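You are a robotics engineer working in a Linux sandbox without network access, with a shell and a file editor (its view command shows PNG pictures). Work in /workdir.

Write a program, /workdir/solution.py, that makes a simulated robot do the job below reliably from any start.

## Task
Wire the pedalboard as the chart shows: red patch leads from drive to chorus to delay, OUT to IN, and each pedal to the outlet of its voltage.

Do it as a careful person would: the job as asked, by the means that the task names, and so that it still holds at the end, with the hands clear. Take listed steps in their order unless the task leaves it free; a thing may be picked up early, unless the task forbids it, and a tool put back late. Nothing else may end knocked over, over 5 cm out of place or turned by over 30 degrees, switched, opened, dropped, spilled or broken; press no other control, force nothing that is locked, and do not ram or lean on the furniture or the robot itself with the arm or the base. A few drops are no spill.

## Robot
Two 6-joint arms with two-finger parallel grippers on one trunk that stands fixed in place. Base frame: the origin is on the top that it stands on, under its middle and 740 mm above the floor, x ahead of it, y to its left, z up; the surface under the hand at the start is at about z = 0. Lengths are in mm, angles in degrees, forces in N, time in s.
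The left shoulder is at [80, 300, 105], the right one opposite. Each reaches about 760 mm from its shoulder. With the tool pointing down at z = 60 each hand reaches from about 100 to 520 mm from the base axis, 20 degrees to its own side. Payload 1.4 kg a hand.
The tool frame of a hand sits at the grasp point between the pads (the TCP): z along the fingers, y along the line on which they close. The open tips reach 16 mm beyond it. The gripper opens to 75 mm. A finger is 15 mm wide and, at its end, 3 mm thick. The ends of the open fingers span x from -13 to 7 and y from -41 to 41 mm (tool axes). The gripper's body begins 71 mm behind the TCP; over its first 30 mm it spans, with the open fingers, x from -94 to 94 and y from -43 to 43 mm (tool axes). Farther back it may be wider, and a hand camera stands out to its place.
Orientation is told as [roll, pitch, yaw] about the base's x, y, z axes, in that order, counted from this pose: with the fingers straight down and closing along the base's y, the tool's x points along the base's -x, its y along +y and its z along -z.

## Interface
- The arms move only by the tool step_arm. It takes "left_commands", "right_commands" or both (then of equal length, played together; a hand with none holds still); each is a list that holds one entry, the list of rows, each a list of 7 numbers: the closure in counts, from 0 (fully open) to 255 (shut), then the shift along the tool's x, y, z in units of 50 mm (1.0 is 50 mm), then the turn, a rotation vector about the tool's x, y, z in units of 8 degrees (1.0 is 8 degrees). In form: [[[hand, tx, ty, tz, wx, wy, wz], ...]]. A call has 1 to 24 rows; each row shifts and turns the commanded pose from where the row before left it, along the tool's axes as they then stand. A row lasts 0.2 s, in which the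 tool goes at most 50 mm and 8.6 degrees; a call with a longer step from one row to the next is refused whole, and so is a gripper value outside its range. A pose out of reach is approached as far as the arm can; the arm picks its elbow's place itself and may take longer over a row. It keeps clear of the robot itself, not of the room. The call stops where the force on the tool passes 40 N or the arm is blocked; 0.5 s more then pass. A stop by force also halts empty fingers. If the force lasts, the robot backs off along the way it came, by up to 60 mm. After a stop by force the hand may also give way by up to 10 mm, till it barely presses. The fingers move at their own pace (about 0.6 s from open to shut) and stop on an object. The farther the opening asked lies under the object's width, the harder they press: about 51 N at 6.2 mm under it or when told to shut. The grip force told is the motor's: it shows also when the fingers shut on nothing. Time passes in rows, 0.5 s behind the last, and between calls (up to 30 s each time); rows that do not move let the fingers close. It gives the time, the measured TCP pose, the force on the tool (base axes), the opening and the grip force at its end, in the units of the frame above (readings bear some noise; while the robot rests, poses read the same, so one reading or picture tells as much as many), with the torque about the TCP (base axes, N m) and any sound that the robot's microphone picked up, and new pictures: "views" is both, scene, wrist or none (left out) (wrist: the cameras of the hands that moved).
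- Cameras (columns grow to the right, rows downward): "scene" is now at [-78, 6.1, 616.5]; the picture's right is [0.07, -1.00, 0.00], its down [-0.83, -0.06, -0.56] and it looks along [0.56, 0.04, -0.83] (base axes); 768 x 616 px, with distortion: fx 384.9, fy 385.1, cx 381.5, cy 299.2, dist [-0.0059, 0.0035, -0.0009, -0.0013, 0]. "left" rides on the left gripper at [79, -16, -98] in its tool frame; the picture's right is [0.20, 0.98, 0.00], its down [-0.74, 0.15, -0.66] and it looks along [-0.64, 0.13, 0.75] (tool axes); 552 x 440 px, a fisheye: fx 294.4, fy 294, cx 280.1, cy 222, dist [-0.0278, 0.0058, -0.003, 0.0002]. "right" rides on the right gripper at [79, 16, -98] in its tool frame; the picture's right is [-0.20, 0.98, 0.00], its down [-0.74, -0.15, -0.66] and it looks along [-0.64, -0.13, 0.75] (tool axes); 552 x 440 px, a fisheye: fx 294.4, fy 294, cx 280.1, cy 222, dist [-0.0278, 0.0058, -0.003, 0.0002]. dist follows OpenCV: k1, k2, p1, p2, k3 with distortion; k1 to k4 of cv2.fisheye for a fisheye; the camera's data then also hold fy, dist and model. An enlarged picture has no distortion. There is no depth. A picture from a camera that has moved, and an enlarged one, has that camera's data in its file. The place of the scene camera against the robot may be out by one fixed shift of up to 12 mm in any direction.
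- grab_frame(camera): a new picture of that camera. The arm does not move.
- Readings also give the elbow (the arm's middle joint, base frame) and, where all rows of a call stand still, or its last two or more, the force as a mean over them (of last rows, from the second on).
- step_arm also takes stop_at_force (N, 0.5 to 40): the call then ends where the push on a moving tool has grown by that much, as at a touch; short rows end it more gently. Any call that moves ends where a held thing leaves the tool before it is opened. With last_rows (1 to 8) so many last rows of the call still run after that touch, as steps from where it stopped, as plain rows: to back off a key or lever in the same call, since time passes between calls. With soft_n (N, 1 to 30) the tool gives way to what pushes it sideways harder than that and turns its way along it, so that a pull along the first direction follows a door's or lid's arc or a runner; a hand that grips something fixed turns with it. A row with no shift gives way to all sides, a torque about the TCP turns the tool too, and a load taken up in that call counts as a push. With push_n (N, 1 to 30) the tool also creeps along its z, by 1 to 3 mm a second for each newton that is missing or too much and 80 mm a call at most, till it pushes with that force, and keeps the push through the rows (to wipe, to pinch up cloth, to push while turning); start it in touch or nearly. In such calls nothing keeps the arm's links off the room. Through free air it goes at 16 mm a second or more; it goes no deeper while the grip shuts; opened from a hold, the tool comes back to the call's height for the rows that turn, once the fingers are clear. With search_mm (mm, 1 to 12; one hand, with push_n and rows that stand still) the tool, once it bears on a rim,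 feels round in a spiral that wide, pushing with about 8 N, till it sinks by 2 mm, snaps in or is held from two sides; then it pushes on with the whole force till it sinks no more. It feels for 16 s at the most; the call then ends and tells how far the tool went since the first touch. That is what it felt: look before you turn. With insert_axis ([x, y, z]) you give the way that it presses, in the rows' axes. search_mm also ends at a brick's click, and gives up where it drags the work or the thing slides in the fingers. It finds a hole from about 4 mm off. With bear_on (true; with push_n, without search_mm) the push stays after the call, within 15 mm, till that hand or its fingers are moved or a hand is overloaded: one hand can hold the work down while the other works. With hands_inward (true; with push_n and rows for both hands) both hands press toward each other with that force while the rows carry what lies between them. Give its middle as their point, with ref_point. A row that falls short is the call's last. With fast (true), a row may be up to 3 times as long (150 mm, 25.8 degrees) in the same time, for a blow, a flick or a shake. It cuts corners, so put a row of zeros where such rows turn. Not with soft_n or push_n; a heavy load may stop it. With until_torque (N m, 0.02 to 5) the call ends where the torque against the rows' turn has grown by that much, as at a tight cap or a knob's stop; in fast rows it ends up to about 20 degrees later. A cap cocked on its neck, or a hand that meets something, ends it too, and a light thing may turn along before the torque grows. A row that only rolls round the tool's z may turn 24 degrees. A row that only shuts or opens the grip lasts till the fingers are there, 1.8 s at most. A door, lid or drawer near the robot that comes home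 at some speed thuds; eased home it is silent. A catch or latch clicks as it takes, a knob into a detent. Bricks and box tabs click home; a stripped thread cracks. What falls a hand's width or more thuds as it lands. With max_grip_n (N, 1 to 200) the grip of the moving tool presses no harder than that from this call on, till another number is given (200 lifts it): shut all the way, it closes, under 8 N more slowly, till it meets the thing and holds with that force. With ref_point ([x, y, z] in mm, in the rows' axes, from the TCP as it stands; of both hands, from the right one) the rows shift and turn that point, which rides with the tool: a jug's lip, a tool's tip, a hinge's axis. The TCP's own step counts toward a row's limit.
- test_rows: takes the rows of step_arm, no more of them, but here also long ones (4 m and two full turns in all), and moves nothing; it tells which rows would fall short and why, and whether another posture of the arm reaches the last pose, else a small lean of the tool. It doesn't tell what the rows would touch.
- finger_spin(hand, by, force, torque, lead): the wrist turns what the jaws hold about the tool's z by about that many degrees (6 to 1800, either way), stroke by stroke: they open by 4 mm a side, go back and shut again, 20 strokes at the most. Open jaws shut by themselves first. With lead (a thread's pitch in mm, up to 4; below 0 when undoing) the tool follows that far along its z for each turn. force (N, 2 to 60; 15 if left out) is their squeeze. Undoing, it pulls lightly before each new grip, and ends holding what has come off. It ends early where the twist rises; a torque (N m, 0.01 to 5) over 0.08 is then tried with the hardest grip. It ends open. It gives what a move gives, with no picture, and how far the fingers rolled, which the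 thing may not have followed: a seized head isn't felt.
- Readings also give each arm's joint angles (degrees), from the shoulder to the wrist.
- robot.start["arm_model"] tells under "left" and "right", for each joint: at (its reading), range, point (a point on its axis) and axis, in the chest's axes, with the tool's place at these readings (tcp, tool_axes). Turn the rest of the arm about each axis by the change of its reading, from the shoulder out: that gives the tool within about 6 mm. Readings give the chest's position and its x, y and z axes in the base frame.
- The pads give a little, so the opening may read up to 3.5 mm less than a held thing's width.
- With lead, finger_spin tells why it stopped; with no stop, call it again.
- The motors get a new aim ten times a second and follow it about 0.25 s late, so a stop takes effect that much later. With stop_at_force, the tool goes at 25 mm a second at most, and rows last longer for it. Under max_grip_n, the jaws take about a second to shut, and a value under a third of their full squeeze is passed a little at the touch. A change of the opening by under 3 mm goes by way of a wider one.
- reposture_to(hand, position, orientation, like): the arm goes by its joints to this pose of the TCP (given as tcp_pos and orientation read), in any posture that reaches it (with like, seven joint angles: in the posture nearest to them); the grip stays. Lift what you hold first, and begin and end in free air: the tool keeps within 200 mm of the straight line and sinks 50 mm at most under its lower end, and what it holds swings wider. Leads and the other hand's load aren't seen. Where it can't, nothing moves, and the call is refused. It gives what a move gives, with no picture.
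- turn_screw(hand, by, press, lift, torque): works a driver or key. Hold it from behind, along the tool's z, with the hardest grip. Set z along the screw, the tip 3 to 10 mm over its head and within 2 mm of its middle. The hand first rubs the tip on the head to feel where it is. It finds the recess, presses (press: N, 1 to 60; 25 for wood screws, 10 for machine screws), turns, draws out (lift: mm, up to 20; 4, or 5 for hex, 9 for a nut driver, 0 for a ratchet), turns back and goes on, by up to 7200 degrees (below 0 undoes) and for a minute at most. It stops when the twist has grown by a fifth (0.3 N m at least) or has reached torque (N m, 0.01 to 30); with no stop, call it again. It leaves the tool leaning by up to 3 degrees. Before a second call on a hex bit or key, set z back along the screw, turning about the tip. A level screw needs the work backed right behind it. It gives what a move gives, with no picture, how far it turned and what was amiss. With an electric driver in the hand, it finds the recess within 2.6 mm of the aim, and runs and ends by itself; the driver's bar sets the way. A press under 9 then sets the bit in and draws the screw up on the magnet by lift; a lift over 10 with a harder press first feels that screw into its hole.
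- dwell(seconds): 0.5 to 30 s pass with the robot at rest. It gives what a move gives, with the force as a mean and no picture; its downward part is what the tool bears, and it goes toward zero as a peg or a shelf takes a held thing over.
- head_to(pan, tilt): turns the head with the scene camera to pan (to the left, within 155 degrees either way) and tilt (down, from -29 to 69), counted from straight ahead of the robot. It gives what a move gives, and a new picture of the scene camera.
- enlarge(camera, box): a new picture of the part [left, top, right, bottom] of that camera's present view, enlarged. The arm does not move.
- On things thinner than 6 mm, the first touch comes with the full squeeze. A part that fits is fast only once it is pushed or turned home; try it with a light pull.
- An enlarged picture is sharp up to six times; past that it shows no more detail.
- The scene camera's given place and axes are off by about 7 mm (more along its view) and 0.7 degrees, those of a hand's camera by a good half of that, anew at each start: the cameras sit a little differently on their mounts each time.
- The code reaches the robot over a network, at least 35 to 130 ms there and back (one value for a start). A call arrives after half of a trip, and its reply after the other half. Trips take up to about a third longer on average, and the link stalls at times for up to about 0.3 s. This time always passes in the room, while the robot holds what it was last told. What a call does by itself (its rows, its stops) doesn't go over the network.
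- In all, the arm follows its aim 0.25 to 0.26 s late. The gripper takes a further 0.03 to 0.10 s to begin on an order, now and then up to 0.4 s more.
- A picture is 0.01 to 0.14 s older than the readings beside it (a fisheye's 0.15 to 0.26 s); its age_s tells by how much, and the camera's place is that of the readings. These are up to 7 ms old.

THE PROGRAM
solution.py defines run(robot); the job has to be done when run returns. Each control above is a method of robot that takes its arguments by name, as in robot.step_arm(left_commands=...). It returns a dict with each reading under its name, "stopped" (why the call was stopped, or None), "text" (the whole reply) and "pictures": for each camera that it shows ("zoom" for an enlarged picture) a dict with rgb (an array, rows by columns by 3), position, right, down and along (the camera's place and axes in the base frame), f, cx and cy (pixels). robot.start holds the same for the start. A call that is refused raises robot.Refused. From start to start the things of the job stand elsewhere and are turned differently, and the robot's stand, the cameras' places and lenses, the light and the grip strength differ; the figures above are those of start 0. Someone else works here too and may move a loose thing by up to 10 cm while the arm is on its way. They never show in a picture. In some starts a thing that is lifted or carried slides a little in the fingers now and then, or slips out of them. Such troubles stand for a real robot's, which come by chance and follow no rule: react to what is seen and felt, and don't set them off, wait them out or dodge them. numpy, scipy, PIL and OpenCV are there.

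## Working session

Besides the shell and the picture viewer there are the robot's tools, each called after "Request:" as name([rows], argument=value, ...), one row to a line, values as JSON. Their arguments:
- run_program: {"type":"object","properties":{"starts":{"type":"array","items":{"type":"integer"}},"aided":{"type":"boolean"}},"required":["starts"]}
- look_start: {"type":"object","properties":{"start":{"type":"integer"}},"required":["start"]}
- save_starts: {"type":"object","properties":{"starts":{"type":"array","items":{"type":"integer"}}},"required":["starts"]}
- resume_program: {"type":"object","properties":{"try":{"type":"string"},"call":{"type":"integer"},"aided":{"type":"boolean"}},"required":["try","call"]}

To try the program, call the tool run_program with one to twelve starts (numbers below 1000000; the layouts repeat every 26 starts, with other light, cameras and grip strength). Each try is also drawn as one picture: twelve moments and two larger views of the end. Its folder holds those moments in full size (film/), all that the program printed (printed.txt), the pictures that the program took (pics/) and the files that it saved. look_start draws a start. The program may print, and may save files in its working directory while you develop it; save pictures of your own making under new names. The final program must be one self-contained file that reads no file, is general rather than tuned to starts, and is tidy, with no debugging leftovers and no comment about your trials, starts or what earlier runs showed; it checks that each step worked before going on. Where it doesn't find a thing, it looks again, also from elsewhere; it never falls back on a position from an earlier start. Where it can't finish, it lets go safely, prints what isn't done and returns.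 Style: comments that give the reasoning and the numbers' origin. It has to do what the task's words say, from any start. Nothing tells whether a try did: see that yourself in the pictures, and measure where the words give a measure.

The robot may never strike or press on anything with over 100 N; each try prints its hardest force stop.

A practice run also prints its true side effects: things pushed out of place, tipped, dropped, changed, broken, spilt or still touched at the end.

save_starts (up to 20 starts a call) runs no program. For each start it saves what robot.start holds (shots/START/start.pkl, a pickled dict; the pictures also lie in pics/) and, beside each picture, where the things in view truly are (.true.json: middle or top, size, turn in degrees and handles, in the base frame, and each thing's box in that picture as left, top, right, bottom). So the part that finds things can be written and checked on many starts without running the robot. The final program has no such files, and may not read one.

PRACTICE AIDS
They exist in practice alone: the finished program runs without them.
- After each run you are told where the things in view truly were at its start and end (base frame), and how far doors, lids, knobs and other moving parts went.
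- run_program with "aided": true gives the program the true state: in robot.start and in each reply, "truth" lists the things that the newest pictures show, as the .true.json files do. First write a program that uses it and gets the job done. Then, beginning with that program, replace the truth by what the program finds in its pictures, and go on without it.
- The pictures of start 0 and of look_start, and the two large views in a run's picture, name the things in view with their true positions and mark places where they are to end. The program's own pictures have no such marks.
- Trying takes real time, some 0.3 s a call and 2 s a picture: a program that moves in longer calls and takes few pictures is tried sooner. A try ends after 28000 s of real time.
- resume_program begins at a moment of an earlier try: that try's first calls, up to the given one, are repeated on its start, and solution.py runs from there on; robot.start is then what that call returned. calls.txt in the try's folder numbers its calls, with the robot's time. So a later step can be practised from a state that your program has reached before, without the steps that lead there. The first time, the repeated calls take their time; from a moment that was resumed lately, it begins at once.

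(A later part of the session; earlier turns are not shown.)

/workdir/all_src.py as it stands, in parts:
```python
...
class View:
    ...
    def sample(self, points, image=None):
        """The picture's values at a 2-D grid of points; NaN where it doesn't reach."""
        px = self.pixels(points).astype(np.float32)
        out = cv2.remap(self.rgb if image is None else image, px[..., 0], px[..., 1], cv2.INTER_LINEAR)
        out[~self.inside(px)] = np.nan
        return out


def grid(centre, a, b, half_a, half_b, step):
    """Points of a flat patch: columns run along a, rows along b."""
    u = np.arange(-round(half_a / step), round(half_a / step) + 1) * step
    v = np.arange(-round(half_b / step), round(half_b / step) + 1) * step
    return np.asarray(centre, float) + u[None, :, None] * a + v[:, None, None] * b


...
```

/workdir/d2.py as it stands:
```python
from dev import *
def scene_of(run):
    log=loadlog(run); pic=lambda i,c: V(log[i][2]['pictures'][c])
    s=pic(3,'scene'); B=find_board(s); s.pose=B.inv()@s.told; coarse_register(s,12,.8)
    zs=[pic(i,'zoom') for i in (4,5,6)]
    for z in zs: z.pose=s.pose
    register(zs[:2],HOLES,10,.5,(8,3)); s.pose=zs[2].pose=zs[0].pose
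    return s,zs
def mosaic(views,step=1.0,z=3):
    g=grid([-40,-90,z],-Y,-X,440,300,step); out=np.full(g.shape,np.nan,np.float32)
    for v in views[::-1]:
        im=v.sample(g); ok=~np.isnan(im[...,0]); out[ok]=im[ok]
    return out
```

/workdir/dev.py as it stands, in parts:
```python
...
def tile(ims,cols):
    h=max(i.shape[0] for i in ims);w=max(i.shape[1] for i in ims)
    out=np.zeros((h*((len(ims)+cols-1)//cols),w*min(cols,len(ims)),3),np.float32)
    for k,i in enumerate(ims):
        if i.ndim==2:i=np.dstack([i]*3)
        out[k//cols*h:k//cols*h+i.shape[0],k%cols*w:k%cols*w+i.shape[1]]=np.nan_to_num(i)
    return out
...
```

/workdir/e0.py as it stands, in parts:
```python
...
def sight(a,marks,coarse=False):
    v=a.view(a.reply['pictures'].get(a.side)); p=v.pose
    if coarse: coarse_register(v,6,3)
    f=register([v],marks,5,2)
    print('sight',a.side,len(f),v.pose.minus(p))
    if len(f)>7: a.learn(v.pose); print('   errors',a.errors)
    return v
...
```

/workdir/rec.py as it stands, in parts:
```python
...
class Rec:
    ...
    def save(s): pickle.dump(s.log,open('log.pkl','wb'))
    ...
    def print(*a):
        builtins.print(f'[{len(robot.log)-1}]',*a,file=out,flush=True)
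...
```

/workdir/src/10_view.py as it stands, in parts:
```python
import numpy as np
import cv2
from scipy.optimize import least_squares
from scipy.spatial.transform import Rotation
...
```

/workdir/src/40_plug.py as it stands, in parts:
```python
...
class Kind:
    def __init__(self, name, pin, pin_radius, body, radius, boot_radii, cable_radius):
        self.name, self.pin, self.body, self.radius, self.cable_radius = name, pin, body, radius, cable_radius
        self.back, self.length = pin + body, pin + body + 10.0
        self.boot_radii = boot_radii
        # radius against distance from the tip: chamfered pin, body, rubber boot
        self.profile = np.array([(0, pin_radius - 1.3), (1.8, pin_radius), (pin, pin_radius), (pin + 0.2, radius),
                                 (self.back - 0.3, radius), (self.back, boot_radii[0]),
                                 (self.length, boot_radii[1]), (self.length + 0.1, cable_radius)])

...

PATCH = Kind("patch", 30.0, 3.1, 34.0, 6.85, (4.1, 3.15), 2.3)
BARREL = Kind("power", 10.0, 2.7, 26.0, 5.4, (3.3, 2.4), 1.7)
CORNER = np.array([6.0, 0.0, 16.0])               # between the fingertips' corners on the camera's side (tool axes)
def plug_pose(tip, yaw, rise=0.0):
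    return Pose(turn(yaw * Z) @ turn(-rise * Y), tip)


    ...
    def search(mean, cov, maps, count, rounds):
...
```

View /workdir/v/a.png

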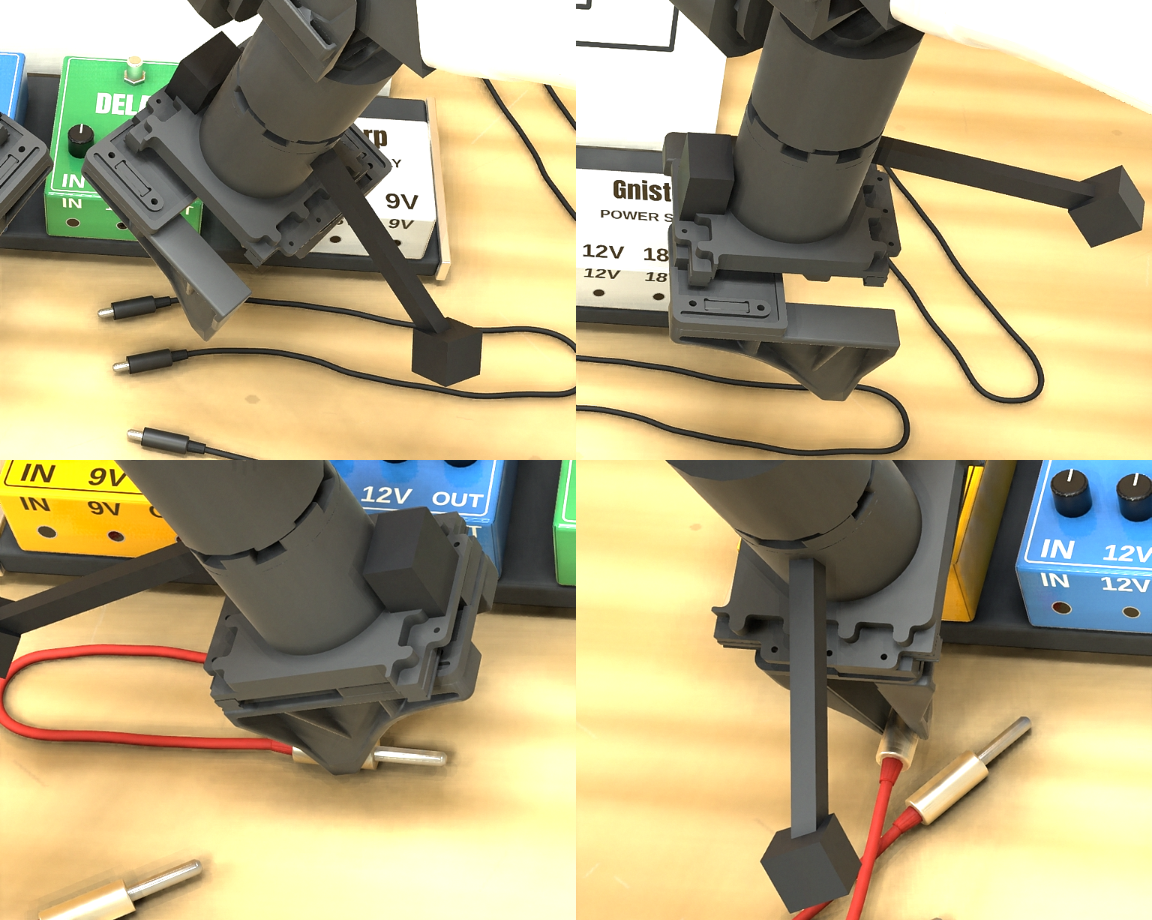

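```bash
cd /workdir && cat > src/50_table.py <<'E'
# ---------------------------------------------------------------------------------------------
# The table from above: where plugs lie, and which cable joins which
# ---------------------------------------------------------------------------------------------
TABLE = grid([-30, -60, 4.0], Y, X, 500, 310, 1.0)        # all that the arms reach, at a cable's top


def disc(size):
    return cv2.getStructuringElement(cv2.MORPH_ELLIPSE, (size, size))


def cells(points):
    """Row and column of points in a map of TABLE."""
    at = np.rint(np.asarray(points)[..., :2] - TABLE[0, 0, :2]).astype(int)
    return at[..., 0].clip(0, TABLE.shape[0] - 1), at[..., 1].clip(0, TABLE.shape[1] - 1)


def way_of(yaw):
    a = np.radians(yaw)
    return np.stack([np.cos(a), np.sin(a)], -1)


class Lying:
    """A plug seen on the table: the middle of its body, its heading, and how well it matched."""

    def __init__(self, kind, middle, yaw, score=1.0):
        self.kind, self.middle, self.yaw, self.score = kind, np.array(middle[:2], float), float(yaw), score

    def at(self, s):
        """The point of its axis that lies s mm behind the tip."""
        return self.middle + np.multiply.outer(self.kind.pin + self.kind.body / 2 - s, way_of(self.yaw))

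    @property
    def pose(self):
        return plug_pose([*self.at(0.0), self.kind.radius], self.yaw)


# What a plug looks like from above, as tests that must all pass. Each names a map, a range behind
# the tip, some distances from the axis (mm), and whether the map is high (1) or low (0) there.
LOOKS = {
    BARREL: [("black", (12, 34), (0, 3.8), 1), ("black", (12, 34), (9,), 0), ("black", (38, 54), (0,), 1),
             ("black", (40, 52), (6,), 0), ("black", (-1, 5), (5,), 0), ("black", (-9, -4), (0, 2.5), 0)],
    PATCH: [("red", (66, 84), (0, 1.5), 1), ("red", (66, 72), (2.7,), 1), ("red", (66, 80), (6.5,), 0),
            ("red", (34, 60), (0, 3), 0), ("hidden", (20, 60), (0,), 0), ("edge", (32, 62), (7,), 1),
            ("edge", (2, 28), (3.1,), 1)]}


class Overhead:
    """Maps of the table's plane, put together from pictures; the earlier ones are the sharper."""

    def __init__(self, views):
        rgb = np.zeros(TABLE.shape, np.float32)
        for view in views[::-1]:
            part = view.sample(TABLE)
            rgb = np.where(np.isnan(part), rgb, part)
        self.rgb = rgb = rgb + 3
        # The bare table is what has the prevailing hue. All else is judged against its local colour.
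        tint = np.log(cv2.blur(rgb, (3, 3)) / np.median(rgb[rgb[..., 0] > 3][::7], 0))
        bare = ((np.ptp(tint, axis=-1) < 0.3) & (np.abs(tint[..., 0]) < 0.6)).astype(np.float32)
        ratio = rgb / np.maximum(cv2.blur(rgb * bare[..., None], (61, 61)) + 0.01 * rgb[bare > 0][::7].mean(0), 1)
        ratio *= cv2.blur(bare, (61, 61))[..., None] + 0.01
        hidden = cv2.morphologyEx(1 - bare, cv2.MORPH_OPEN, disc(25))       # board, robot, unseen
        self.maps = {"black": np.clip((0.58 - ratio[..., 0]) / 0.2, 0, 1),
                     "red": np.clip((ratio[..., 0] / ratio[..., 1] - 1.45) / 0.5, 0, 1) * (ratio[..., 0] > 0.25),
                     "hidden": hidden}
        shade = cv2.GaussianBlur(np.log(rgb.mean(-1)), (0, 0), 0.6)
        self.slope = np.dstack(np.gradient(shade))

    def match(self, kind, middles, yaws):
        """How well plugs with these middles and headings agree with the maps, from 0 to 1."""
        ahead, aside, marks = way_of(yaws)[:, None], way_of(yaws + 90)[:, None], []
        for name, (s0, s1), offsets, high in LOOKS[kind]:
            s, t = np.meshgrid(np.arange(s0, s1 + 1, 2.0), np.unique(np.r_[offsets, -np.array(offsets)]))
            at = cells(middles[:, None] + (kind.pin + kind.body / 2 - s.reshape(-1, 1)) * ahead
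                       + t.reshape(-1, 1) * aside)
            if name == "edge":
                value = np.abs((self.slope[at] * aside).sum(-1))
                value = (value / (value + 0.04)).mean(1) / 0.75
            else:
                value = self.maps[name][at].mean(1)
            marks.append(value if high else 1 - value)
        return (np.mean(marks, 0) + np.min(marks, 0)) / 2

    def plugs(self, kind, least=0.55):
        """All that looks like a plug of this kind, the best first."""
        free = self.maps["hidden"] == 0
        if kind is BARREL:                        # its body is thicker than a cable
            seeds = (cv2.erode(self.maps["black"], disc(7)) > 0.5) & free
        else:                                     # its boot is red, 22 mm behind the body's middle
            seeds = (cv2.erode(self.maps["red"], disc(3)) > 0.5) & free
        seeds = TABLE[::2, ::2, :2][seeds[::2, ::2]]
        if not len(seeds):
            return []
        yaws = np.tile(np.arange(-180, 180, 8.0), len(seeds))
        middles = np.repeat(seeds, 45, 0) + (kind is PATCH) * 22 * way_of(yaws)
        scores = np.concatenate([self.match(kind, middles[k:k + 20000], yaws[k:k + 20000])
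                                 for k in range(0, len(yaws), 20000)])
        rng, found = np.random.default_rng(0), []
        while scores.max() > least - 0.12 and len(found) < 14:
            best = np.r_[middles[scores.argmax()], yaws[scores.argmax()]]
            scores[np.linalg.norm(middles - best[:2], axis=1) < 9] = 0
            for spread in (1.0, 0.6, 0.4):
                tries = best + spread * rng.normal(0, [2, 2, 4], (300, 3))
                fit = self.match(kind, tries[:, :2], tries[:, 2])
                best = tries[np.argsort(-fit)[:12]].mean(0)
            found.append(Lying(kind, best, best[2], fit.max()))
        plugs = []
        for plug in sorted(found, key=lambda p: -p.score):    # of two that share a boot, keep the better
            if plug.score > least and all(np.linalg.norm(plug.middle - p.middle) > 9.5 and
                                          np.linalg.norm(plug.at(kind.back) - p.at(kind.back)) > 7 for p in plugs):
                plugs.append(plug)
        return plugs

    def traces(self, kind, start, ends):
        """Follow the cable from one plug's boot by a beam search. For each of the other plugs:
        the cost of the best smooth line of a cable's length that ends there, and that line."""
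        cable = cv2.GaussianBlur(self.maps["red" if kind is PATCH else "black"], (0, 0), 1.0)
        missing = np.where(self.maps["hidden"] > 0, 0.3, 1 - np.minimum(cable / 0.85, 1))
        step, bends = 5.0, np.array([-24, -17, -11, -6, -2.5, 0, 2.5, 6, 11, 17, 24])
        offsets = np.repeat(np.arange(-2, 3.0), 5)[:, None] * way_of(start.yaw + 90)
        at, yaw = start.at(kind.length) + offsets, start.yaw + 180 + np.tile(np.arange(-10, 11.0, 5), 5)
        bend, cost, history = np.zeros(25), np.zeros(25), [(at, None)]
        results = [(np.inf, None)] * len(ends)
        for n in range(1, int(1.15 * kind.cable / step)):
            parent, change = np.repeat(np.arange(len(at)), len(bends)), np.tile(bends, len(at))
            yaw = yaw[parent] + change
            stride = step * way_of(yaw)
            at = at[parent] + stride
            cost = (cost[parent] + (missing[cells(at)] + missing[cells(at - stride / 2)]) / 2
                    + (change / 40) ** 2 + ((change - bend[parent]) / 40) ** 2)
            order = np.argsort(cost)
            state = np.rint(np.c_[at / 2, yaw % 360 / 8][order]) @ [1e6, 1e3, 1]
            keep = order[np.sort(np.unique(state, return_index=True)[1])[:700]]
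            at, yaw, bend, cost = at[keep], yaw[keep], change[keep], cost[keep]
            history.append((at, parent[keep]))
            short = abs(n * step / kind.cable - 1)
            for k, end in enumerate(ends if short < 0.2 else []):
                total = (cost + (np.linalg.norm(at - end.at(kind.length), axis=1) / 4) ** 2
                         + (turn_between(yaw, end.yaw) / 25) ** 2 + (short / 0.06) ** 2)
                if total.min() < results[k][0]:
                    index, line = total.argmin(), []
                    for points, parents in history[::-1]:
                        line.append(points[index])
                        index = index if parents is None else parents[index]
                    results[k] = total.min(), np.array(line[::-1])
        return results


def turn_between(a, b):
    return np.abs((a - b + 180) % 360 - 180)


E
python - <<'E'
s=open('/workdir/src/40_plug.py').read()
s=s.replace("def __init__(self, name, pin, pin_radius, body, radius, boot_radii, cable_radius):","def __init__(self, name, pin, pin_radius, body, radius, boot_radii, cable_radius, cable):")
s=s.replace("        self.boot_radii = boot_radii\n","        self.cable = cable                        # its length between the boots\n")
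s=s.replace("(4.1, 3.15), 2.3)","(4.1, 3.15), 2.3, 280.0)").replace("(3.3, 2.4), 1.7)","(3.3, 2.4), 1.7, 540.0)")
open('/workdir/src/40_plug.py','w').write(s+'\n\n')
E
cat >> d2.py <<'E'
def show_top(o,plugs=(),lines=(),crop=None,mask=False):
    im=np.ascontiguousarray(o.rgb.copy())
    if mask: im=np.ascontiguousarray(np.dstack([255*o.maps['red'],255*o.maps['black'],160*o.maps['hidden']]))
    P=lambda p:tuple(int(v) for v in cells(p)[::-1])
    for k,l in enumerate(lines):
        if l is not None:
            for p in l: cv2.circle(im,P(p),1,[(0,255,255),(255,0,255),(255,255,0),(255,255,255),(80,160,255)][k%5],-1)
    for p in plugs:
        cv2.line(im,P(p.at(0.)),P(p.at(p.kind.length)),(0,255,0),1); cv2.circle(im,P(p.at(0.)),2,(0,255,0),-1)
    im=np.ascontiguousarray(im[::-1,::-1])
    for p in plugs:
        c=P(p.at(-8.)); cv2.putText(im,'%.2f'%p.score,(im.shape[1]-c[0],im.shape[0]-c[1]),0,.4,(255,255,255),1)
    return im
E
cat > t8.py <<'E'
from d2 import *
import time
ims=[]
for n in range(26,38):
    s,zs=scene_of(f'012_start{n}'); t=time.time(); o=Overhead(zs+[s]); t1=time.time()
    allp=[];lines=[]
    for kind in (PATCH,BARREL):
        ps=o.plugs(kind); allp+=ps
        print(n,kind.name,np.array([p.score for p in ps]),end=' ')
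        for p in ps[:6]:
            r=o.traces(kind,p,[q for q in ps if q is not p]); c=np.array([x[0] for x in r]); b=r[c.argmin()][1]; lines.append(b)
            print('(%.0f/%.0f %d)'%(*np.sort(c)[:2],len(b)*5-5),end='')
        print()
    print('   t',round(t1-t,2),round(time.time()-t1,2))
    ims.append(show_top(o,allp,lines)); ims.append(show_top(o,mask=True))
pickle.dump(ims,open('v/ims.pkl','wb'))
save(tile([ims[i] for i in (6,7,10,11)],2))
E
python t8.py
```

```text
26 patch [1.02 1.01 1.01 1.   0.88 0.87 0.81 0.8  0.74 0.72 0.68] (1265/1547 225)(1923/1981 225)(2/4 270)(3/5 270)(1515/1758 255)(2013/2217 225)
26 power [1.   1.   0.99 0.99 0.99 0.98 0.84 0.83] (3/22 515)(3/5351 520)(4/53 515)(3/3865 520)(4/17 515)(3/23 515)
   t 0.26 1.88
27 patch [0.96 0.96 0.95 0.93 0.81 0.76 0.73 0.72 0.67] (3/4 265)(3/4 265)(2/46 270)(2/6 270)(4/6 255)(6/9 250)
27 power [1.   1.   1.   1.   0.99 0.97 0.82 0.78] (3/4 525)(4/9 525)(4/5 520)(3/6 525)(4/6 510)(4/4 510)
   t 0.24 1.89
28 patch [1.01 0.99 0.97 0.92 0.86 0.76 0.76 0.75 0.7  0.7 ] (2/5 270)(3/4 265)(2/3 275)(2/5 275)(5/8 255)(5/8 250)
28 power [1.   1.   1.   1.   1.   1.   0.84 0.77 0.77] (4/23 515)(3/19 515)(5/26 520)(4/94 515)(5/19 520)(4/168 515)
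   t 0.21 1.9
29 patch [0.99 0.98 0.93 0.9  0.85 0.76 0.75 0.74 0.74 0.7 ] (2/3 275)(2/24 275)(3/7 265)(3/44 265)(3/25 265)(1863/1949 225)
29 power [1.   1.   1.   0.99 0.99 0.92 0.88 0.82 0.79] (914/1185 435)(88/285 435)(4/9 510)(4/186 515)(4/42 515)(3/17 510)
   t 0.22 1.85
30 patch [1.01 1.01 1.01 1.   0.89 0.86 0.77 0.72 0.72 0.72 0.71 0.7  0.68] (2/4 270)(2/6 275)(2/5 275)(2/4 270)(4/7 255)(4/6 255)
30 power [1.   1.   0.99 0.99 0.9  0.88 0.85 0.81 0.79 0.78] (3/24 530)(3/18 525)(4352/5148 435)(4/24 510)(4/18 510)(29/55 435)
   t 0.21 1.9
31 patch [1.01 1.01 0.99 0.98 0.83 0.74 0.73 0.72 0.72 0.71 0.7 ] (3/56 270)(2/11 270)(3/54 265)(3/4 265)(4/52 255)(6/49 250)
31 power [1.   1.   1.   1.   0.98 0.92 0.89 0.89 0.85 0.82] (3/5 525)(3/11 525)(3/7 525)(3/6 525)(4/7 515)(3/6 515)
   t 0.22 1.91
32 patch [0.97 0.95 0.89 0.87 0.83 0.82 0.8  0.78 0.76 0.74 0.73 0.73 0.71] (3/4 265)(3/6 265)(3/45 265)(3/5 265)(4/8 255)(31/47 225)
32 power [1.   1.   1.   1.   0.99 0.99 0.79 0.75 0.75 0.74 0.73 0.72] (3/15 520)(4/16 520)(4/312 515)(3/21 525)(3/20 525)(4/356 515)
   t 0.23 1.97
33 patch [1.02 1.02 0.96 0.96 0.86 0.8  0.79 0.76 0.73 0.73] (2/4 270)(2/2 275)(3/5 265)(2/3 290)(3/7 260)(2/4 275)
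33 power [1.   1.   1.   1.   0.99 0.98 0.92 0.87 0.76] (111/251 500)(1855/2150 615)(4/5 515)(4/5 510)(3/4 520)(4/6 520)
   t 0.23 1.88
34 patch [0.99 0.98 0.98 0.96 0.85 0.8  0.79 0.78 0.76 0.74 0.73 0.73] (837/1063 315)(1040/1056 285)(3/5 265)(3/4 265)(295/328 300)(5/8 250)
34 power [1.   1.   1.   1.   0.89 0.87 0.85 0.8  0.75 0.74] (3/11 515)(3/10 515)(4/7 525)(4/15 525)(4097/8434 615)(13/17 450)
   t 0.22 1.93
35 patch [1.   0.97 0.92 0.89 0.88 0.79 0.76 0.75 0.74 0.72 0.71 0.69] (3/3 265)(3/3 270)(3/3 265)(4/4 260)(2/3 265)(107/107 225)
35 power [1.   1.   1.   1.   1.   1.   0.84 0.83] (4/121 515)(3/24 520)(3/24 525)(1088/2223 530)(9239/10283 435)(4/416 515)
   t 0.22 1.95
36 patch [1.01 1.   0.99 0.96 0.83 0.82 0.77 0.74 0.74 0.72 0.71] (3/4 265)(3/5 265)(3/4 265)(3/20 265)(4/7 255)(4/7 255)
36 power [1.   1.   1.   1.   1.   1.   0.82 0.81 0.78 0.74] (3/3026 525)(3/3861 525)(887/1223 435)(2301/2615 435)(4/43 510)(4/49 510)
   t 0.22 1.92
37 patch [0.99 0.98 0.92 0.9  0.81 0.78 0.78 0.77 0.77 0.77 0.77 0.71] (2/3 285)(2/3 270)(2/5 270)(2/2 270)(53/87 225)(3/6 270)
37 power [1.   1.   0.97 0.96 0.96 0.95 0.86 0.77 0.77] (3/3 545)(3/6 515)(3/5066 530)(3/4 545)(4/6 510)(3/3727 530)
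   t 0.23 1.9
```

View /workdir/v/a.png

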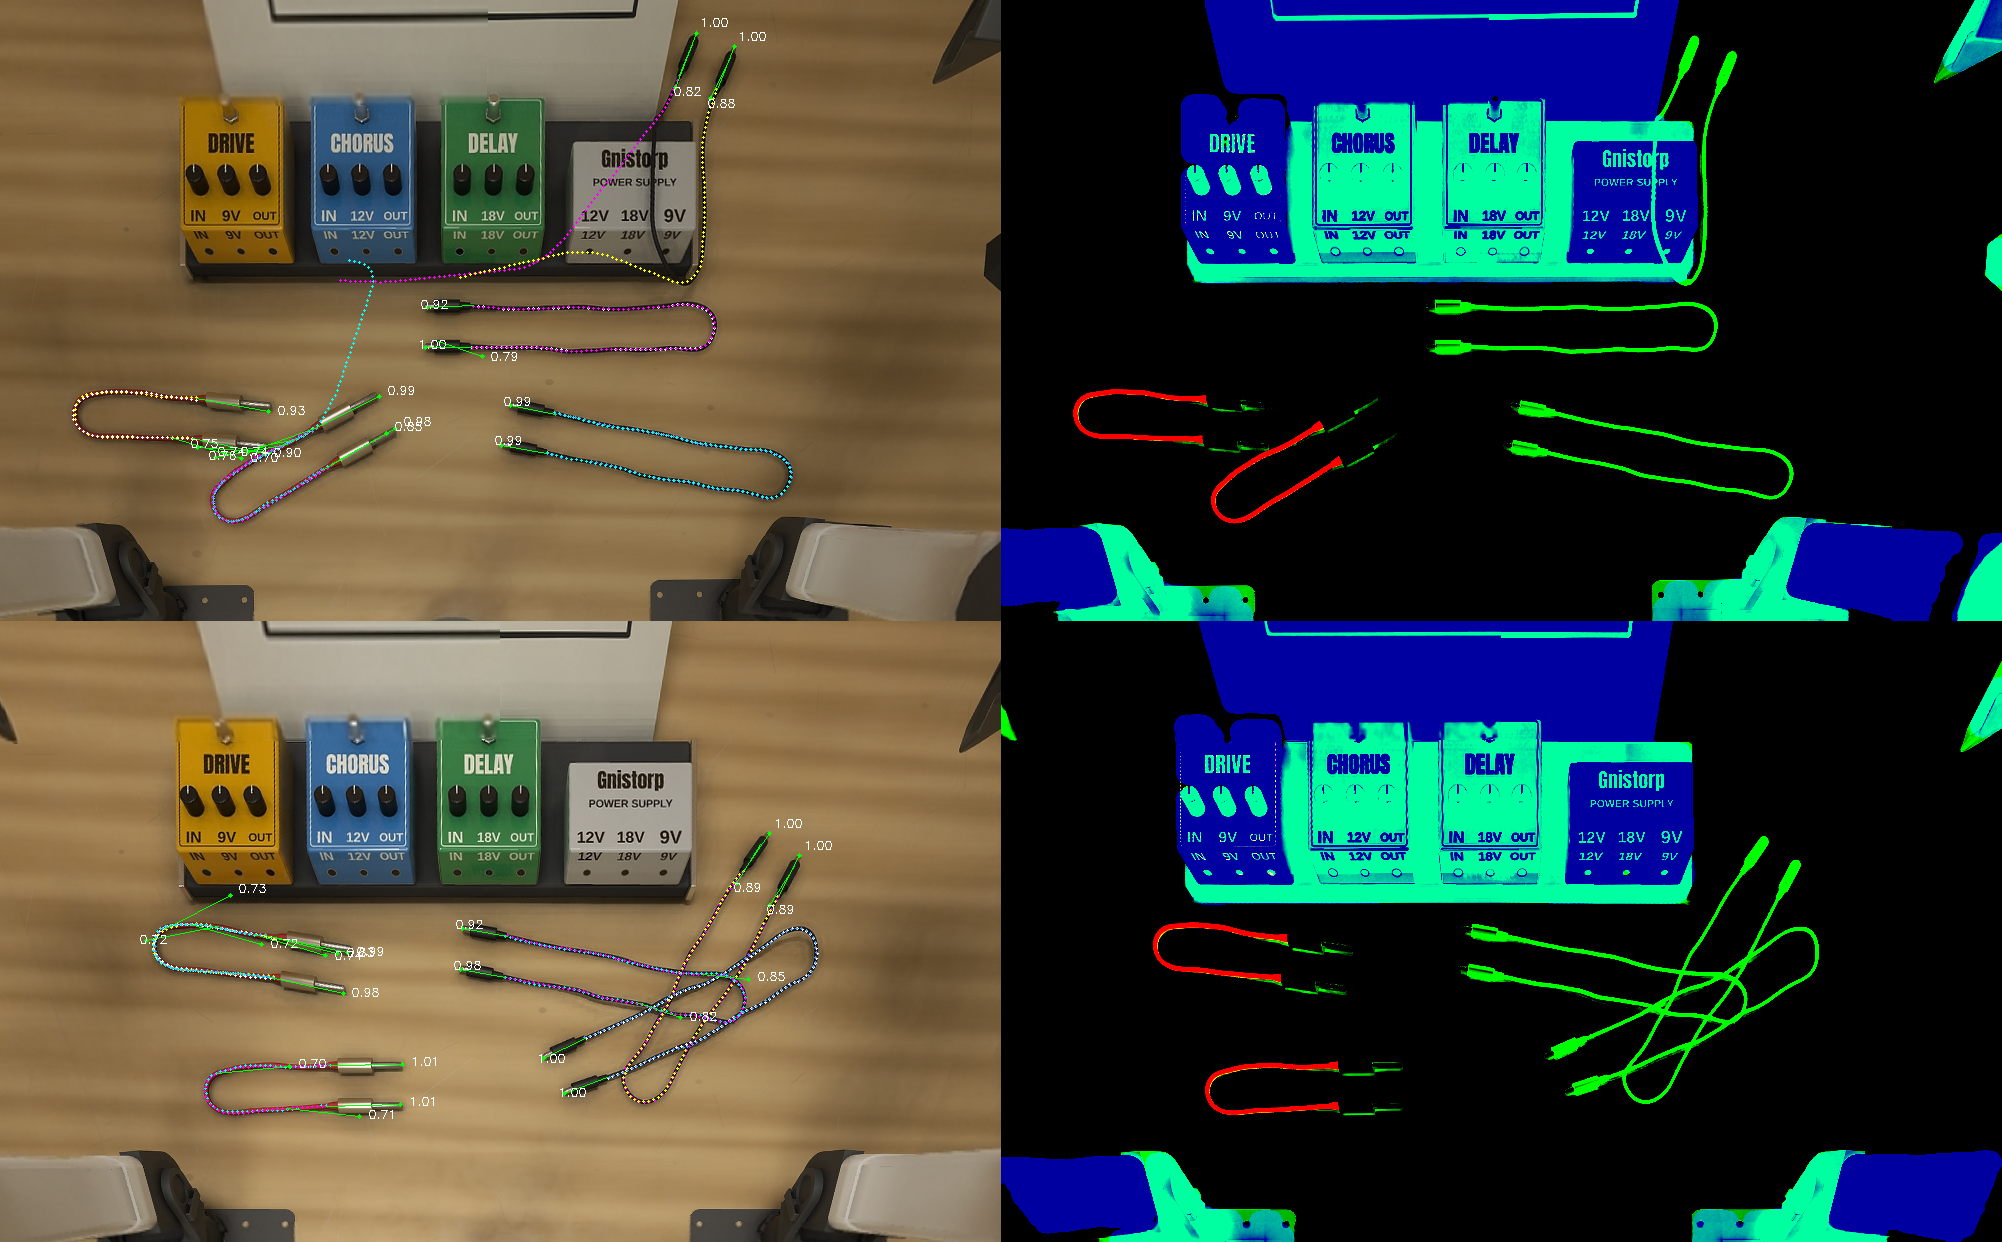

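```bash
cd /workdir && python - <<'E'
s=open('src/40_plug.py').read()
s=s.replace("2.3, 280.0)","2.3, 268.0, 25.0)").replace("1.7, 540.0)","1.7, 520.0, 9.0)").replace("cable_radius, cable):","cable_radius, cable, home):")
s=s.replace("        self.cable = cable ","        self.home = home                          # how deep its tip goes into a socket\n        self.cable = cable ")
open('src/40_plug.py','w').write(s)

s=open('src/50_table.py').read()
s=s.replace('''{"black": np.clip((0.58 - ratio[..., 0]) / 0.2, 0, 1),''','''{"black": np.clip((0.62 - ratio[..., 0]) / 0.2, 0, 1),''')
s=s.replace('''[("black", (12, 34), (0, 3.8), 1), ("black", (12, 34), (9,), 0), ("black", (38, 54), (0,), 1),
             ("black", (40, 52), (6,), 0), ("black", (-1, 5), (5,), 0), ("black", (-9, -4), (0, 2.5), 0)]''',
'''[("solid", (12, 34), (0, 3.8), 1), ("solid", (12, 16), (3.5,), 1), ("black", (12, 34), (9,), 0),
             ("black", (38, 56), (0,), 1), ("black", (40, 52), (6,), 0), ("black", (-1, 5), (5.5,), 0),
             ("near", (-10, -6), (0, 2), 0)]''')
s=s.replace('''        shade = cv2''','''        self.maps["solid"] = cv2.morphologyEx(self.maps["black"], cv2.MORPH_CLOSE, disc(3))   # without highlights
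        self.maps["near"] = cv2.dilate(self.maps["black"], disc(5))
        shade = cv2''')
s=s.replace('cv2.erode(self.maps["black"], disc(7))','cv2.erode(self.maps["solid"], disc(7))')
a=s.index('        plugs = []\n'); b=s.index('    def traces')
s=s[:a]+'''        plugs = []
        for plug in sorted(found, key=lambda p: -p.score):    # of two that share a body or boot, keep the better
            own = plug.at(np.linspace(kind.pin + 6, kind.length, 9))
            if plug.score > least and all(np.sort(apart(own, p.at(np.arange(0, kind.length + 20, 2.0))))[2] > 5.5
                                          for p in plugs):
                plugs.append(plug)
        return plugs

'''+s[b:]
s=s.replace("def plugs(self, kind, least=0.55)","def plugs(self, kind, least=0.65)")
a=s.index('    def traces')
s=s[:a]+'''    def traces(self, kind, start, ends):
        """Follow the cable from one plug's boot by a beam search. For each of the other plugs: the
        cost of the best smooth line of a cable's length that ends there, and that line. Last comes
        the best line with no set end, as far as the cable shows."""
        cable = np.minimum(cv2.GaussianBlur(self.maps["red" if kind is PATCH else "black"], (0, 0), 1.0) / 0.85, 1)
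        missing = np.where(self.maps["hidden"] > 0, 0.45 - 0.2 * cable, 1 - cable)
        bends = np.array([-24, -17, -11, -6, -2.5, 0, 2.5, 6, 11, 17, 24])
        offsets = np.repeat(np.arange(-2, 3.0), 5)[:, None] * way_of(start.yaw + 90)
        at, yaw = start.at(kind.length) + offsets, start.yaw + 180 + np.tile(np.arange(-10, 11.0, 5), 5)
        bend, cost, history = np.zeros(25), np.zeros(25), [(at, np.zeros(25, int))]

        def line_to(index, steps):
            line = []
            for points, parents in history[steps::-1]:
                line.append(points[index])
                index = parents[index]
            return np.array(line[::-1])

        results = [(np.inf, None)] * len(ends)
        for n in range(1, int(1.15 * kind.cable / LINK)):
            parent, change = np.repeat(np.arange(len(at)), len(bends)), np.tile(bends, len(at))
            yaw = yaw[parent] + change
            stride = LINK * way_of(yaw)
            at = at[parent] + stride
            cost = (cost[parent] + (missing[cells(at)] + missing[cells(at - stride / 2)]) / 2
                    + (change / 40) ** 2 + ((change - bend[parent]) / 40) ** 2)
            order = np.argsort(cost)
            state = np.rint(np.c_[at / 2, yaw % 360 / 8][order]) @ [1e6, 1e3, 1]
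            keep = order[np.sort(np.unique(state, return_index=True)[1])[:700]]
            at, yaw, bend, cost = at[keep], yaw[keep], change[keep], cost[keep]
            history.append((at, parent[keep]))
            short = abs(n * LINK / kind.cable - 1)
            for k, end in enumerate(ends if short < 0.2 else []):
                total = (cost + (np.linalg.norm(at - end.at(kind.length), axis=1) / 4) ** 2
                         + (turn_between(yaw, end.yaw) / 25) ** 2 + (short / 0.06) ** 2)
                if total.min() < results[k][0]:
                    results[k] = total.min(), line_to(total.argmin(), n)
        line = line_to(0, int(0.95 * kind.cable / LINK))
        shown = np.cumsum(0.2 - missing[cells(line)])
        return results + [(np.inf, line[:shown.argmax() + 1])]


'''
s=s.replace('''def disc(size):''','''def turn_between(a, b):
    return np.abs((a - b + 180) % 360 - 180)


def apart(points, others):
    """Each point's distance to the nearest of the others."""
    return np.linalg.norm(points[:, None] - others, axis=-1).min(1)


def disc(size):''',1)
s=s.replace("at a cable's top\n","at a cable's top\nLINK = 5.0                                        # mm between the points of a traced cable\n")
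s+='''class End:
    """One plug of a lead: in a socket, or else where it was last seen lying."""

    def __init__(self, kind):
        self.kind, self.mate, self.socket, self.seen, self.cable = kind, None, None, None, None
        self.stirred = False                      # may it have moved since?
        self.failures = 0


def identify(overhead, ends, plugged):
    """Tell which of the plugs in sight is which end, by the cables that join them and by where
    the ends were before. `plugged` maps the ends that are in sockets to how they show from above."""
    kind, free = ends[0].kind, [end for end in ends if end not in plugged]
    found = [p for p in overhead.plugs(kind)
             if all(np.linalg.norm(p.middle - q.middle) > 14 or turn_between(p.yaw, q.yaw) > 20
                    for q in plugged.values())][:len(free) + 2]
    anchors = [end.mate for end in free if end.mate in plugged]
    n, starts = len(found), found + [plugged[end] for end in anchors]
    traces = [overhead.traces(kind, start, starts) for start in starts]
    untraced = 14.0                               # clear traces cost 2 to 6; a hidden cable tells nothing
    joined = np.array([[t[0] for t in row[:-1]] for row in traces]).reshape(len(starts), len(starts))
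    joined = np.pad(np.minimum(np.minimum(joined, joined.T), untraced), (0, 1), constant_values=untraced)
    for i, j in np.ndindex(n, n):                 # at a pinch, the two plugs of a lead lie close
        joined[i, j] += min(np.linalg.norm(found[i].middle - found[j].middle) / 30, 3.5)
    # Try every way to share out the plugs; -1 stands for an end that isn't in sight.
    ways = np.array([way for way in itertools.product(range(-1, n), repeat=len(free))
                     if len(set(way) - {-1}) == len(way) - way.count(-1)])
    cost = np.zeros(len(ways))
    for k, end in enumerate(free):
        own = [25 * max(0.95 - p.score, 0) for p in found]
        for i, p in enumerate(found if end.seen else []):
            moved = np.linalg.norm(p.middle - end.seen.middle) + turn_between(p.yaw, end.seen.yaw) / 4
            own[i] += min(moved / 5, 1.5 if end.stirred else 4) + moved / 70
        cost += np.array(own + [7.0])[ways[:, k]]
        if end.mate in plugged:
            cost += joined[ways[:, k], n + anchors.index(end.mate)]
        else:
            cost += joined[ways[:, k], ways[:, free.index(end.mate)]] / 2
    index = dict(zip(free, ways[cost.argmin()]))
    index.update({end: n + k for k, end in enumerate(anchors)})
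    for end, i in index.items():
        j = index[end.mate]
        end.seen, end.cable, end.stirred = starts[i] if i >= 0 else None, None, False
        if i >= 0:
            options = [traces[i][j], (traces[j][i][0], traces[j][i][1][::-1])] if j >= 0 else []
            end.cable = min(options + [(untraced, traces[i][-1][1])], key=lambda t: t[0])[1]


'''
open('src/50_table.py','w').write(s)
s=open('src/10_view.py').read()
s=s.replace("import numpy as np\nimport cv2\n","import itertools\n\nimport cv2\nimport numpy as np\n")
open('src/10_view.py','w').write(s)
E
cat > t8.py <<'E'
from d2 import *
import time
ims=[]
def leads(kind,n):
    ends=[End(kind) for _ in range(2*n)]
    for k,e in enumerate(ends): e.mate=ends[k^1]
    return ends
for n in range(26,38):
    s,zs=scene_of(f'012_start{n}'); t=time.time(); o=Overhead(zs+[s]); t1=time.time()
    allp=[];lines=[]
    for kind,m in ((PATCH,2),(BARREL,3)):
        ends=leads(kind,m); identify(o,ends,{})
        print(n,kind.name,np.array([p.score for p in o.plugs(kind)]),[ (round(np.linalg.norm(e.seen.middle-e.mate.seen.middle)),len(e.cable)*5,len(e.mate.cable)*5) if e.seen and e.mate.seen else None for e in ends[::2]],end=' ')
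        allp+=[e.seen for e in ends if e.seen]; lines+=[e.cable for e in ends[::2]]
    print('   t',round(time.time()-t1,2))
    ims.append(show_top(o,allp,lines)[100:,100:900])
save(tile([ims[i] for i in (4,8,9,11)],2))
E
python t8.py
```

```text
26 patch [1.02 1.01 1.01 1.   0.72] [(40, 105, 75), (40, 275, 275)] 26 power [1.   1.   1.   1.   0.99 0.98 0.71 0.7  0.69] [(40, 520, 520), (40, 525, 525), (40, 525, 525)]    t 3.39
27 patch [0.96 0.96 0.95 0.93 0.72] [(38, 270, 270), (43, 275, 275)] 27 power [1.   1.   1.   1.   1.   1.   0.82 0.71 0.7 ] [(40, 525, 525), (40, 525, 525), (40, 520, 520)]    t 3.28
28 patch [1.01 0.99 0.97 0.92 0.7  0.7 ] [(41, 275, 275), (40, 275, 275)] 28 power [1.   1.   1.   1.   1.   1.   0.72 0.71 0.7 ] [(40, 520, 520), (40, 520, 520), (41, 525, 525)]    t 3.36
29 patch [0.99 0.98 0.93 0.9  0.74] [(38, 280, 280), (41, 270, 270)] 29 power [1.   1.   1.   1.   1.   0.93 0.72 0.7  0.7 ] [(40, 50, 215), (41, 520, 520), (40, 520, 520)]    t 3.24
30 patch [1.01 1.01 1.01 1.   0.72 0.68] [(41, 270, 270), (40, 280, 280)] 30 power [1.   1.   1.   1.   1.   0.87 0.71 0.7 ] [(40, 75, 465), (41, 530, 530), (40, 525, 525)]    t 3.69
31 patch [1.01 1.01 0.99 0.98 0.73 0.72 0.71 0.7 ] [(41, 270, 270), (40, 270, 270)] 31 power [1.   1.   1.   1.   1.   0.97 0.84 0.83 0.79 0.71] [(43, 530, 530), (41, 530, 530), (40, 525, 525)]    t 3.46
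32 patch [0.97 0.95 0.89 0.87 0.82 0.73 0.73] [(40, 265, 265), (42, 265, 265)] 32 power [1.   1.   1.   1.   1.   0.98 0.71 0.71 0.69 0.68] [(40, 525, 525), (41, 520, 520), (41, 525, 525)]    t 3.1
33 patch [1.02 1.02 0.96 0.96 0.76 0.73] [(40, 275, 275), (40, 270, 270)] 33 power [1.   1.   1.   1.   1.   1.   0.73 0.71 0.7  0.69] [(40, 520, 520), (41, 355, 35), (40, 525, 525)]    t 2.91
34 patch [0.99 0.98 0.98 0.96 0.76] [(40, 80, 55), (42, 270, 270)] 34 power [1.   1.   1.   1.   0.98 0.94 0.87 0.82 0.73] [(41, 530, 530), (39, 515, 515), (37, 520, 520)]    t 2.83
35 patch [1.   0.97 0.92 0.88 0.79 0.71 0.69] [(40, 270, 270), (40, 270, 270)] 35 power [1.   1.   1.   1.   1.   1.   0.74 0.73 0.71 0.7 ] [(41, 520, 520), (41, 525, 525), (40, 495, 320)]    t 3.29
36 patch [1.01 1.   0.99 0.96 0.74 0.72 0.71] [(40, 270, 270), (43, 265, 265)] 36 power [1.   1.   1.   1.   1.   1.   0.73 0.72 0.71 0.71] [(40, 160, 310), (40, 530, 530), (40, 515, 515)]    t 3.46
37 patch [0.99 0.98 0.92 0.9  0.81 0.77 0.77 0.71] [(35, 275, 275), (33, 275, 275)] 37 power [1.   1.   0.99 0.99 0.93 0.89 0.77 0.76 0.75] [(40, 520, 520), (44, 520, 520), (41, 535, 535)]    t 3.13
```

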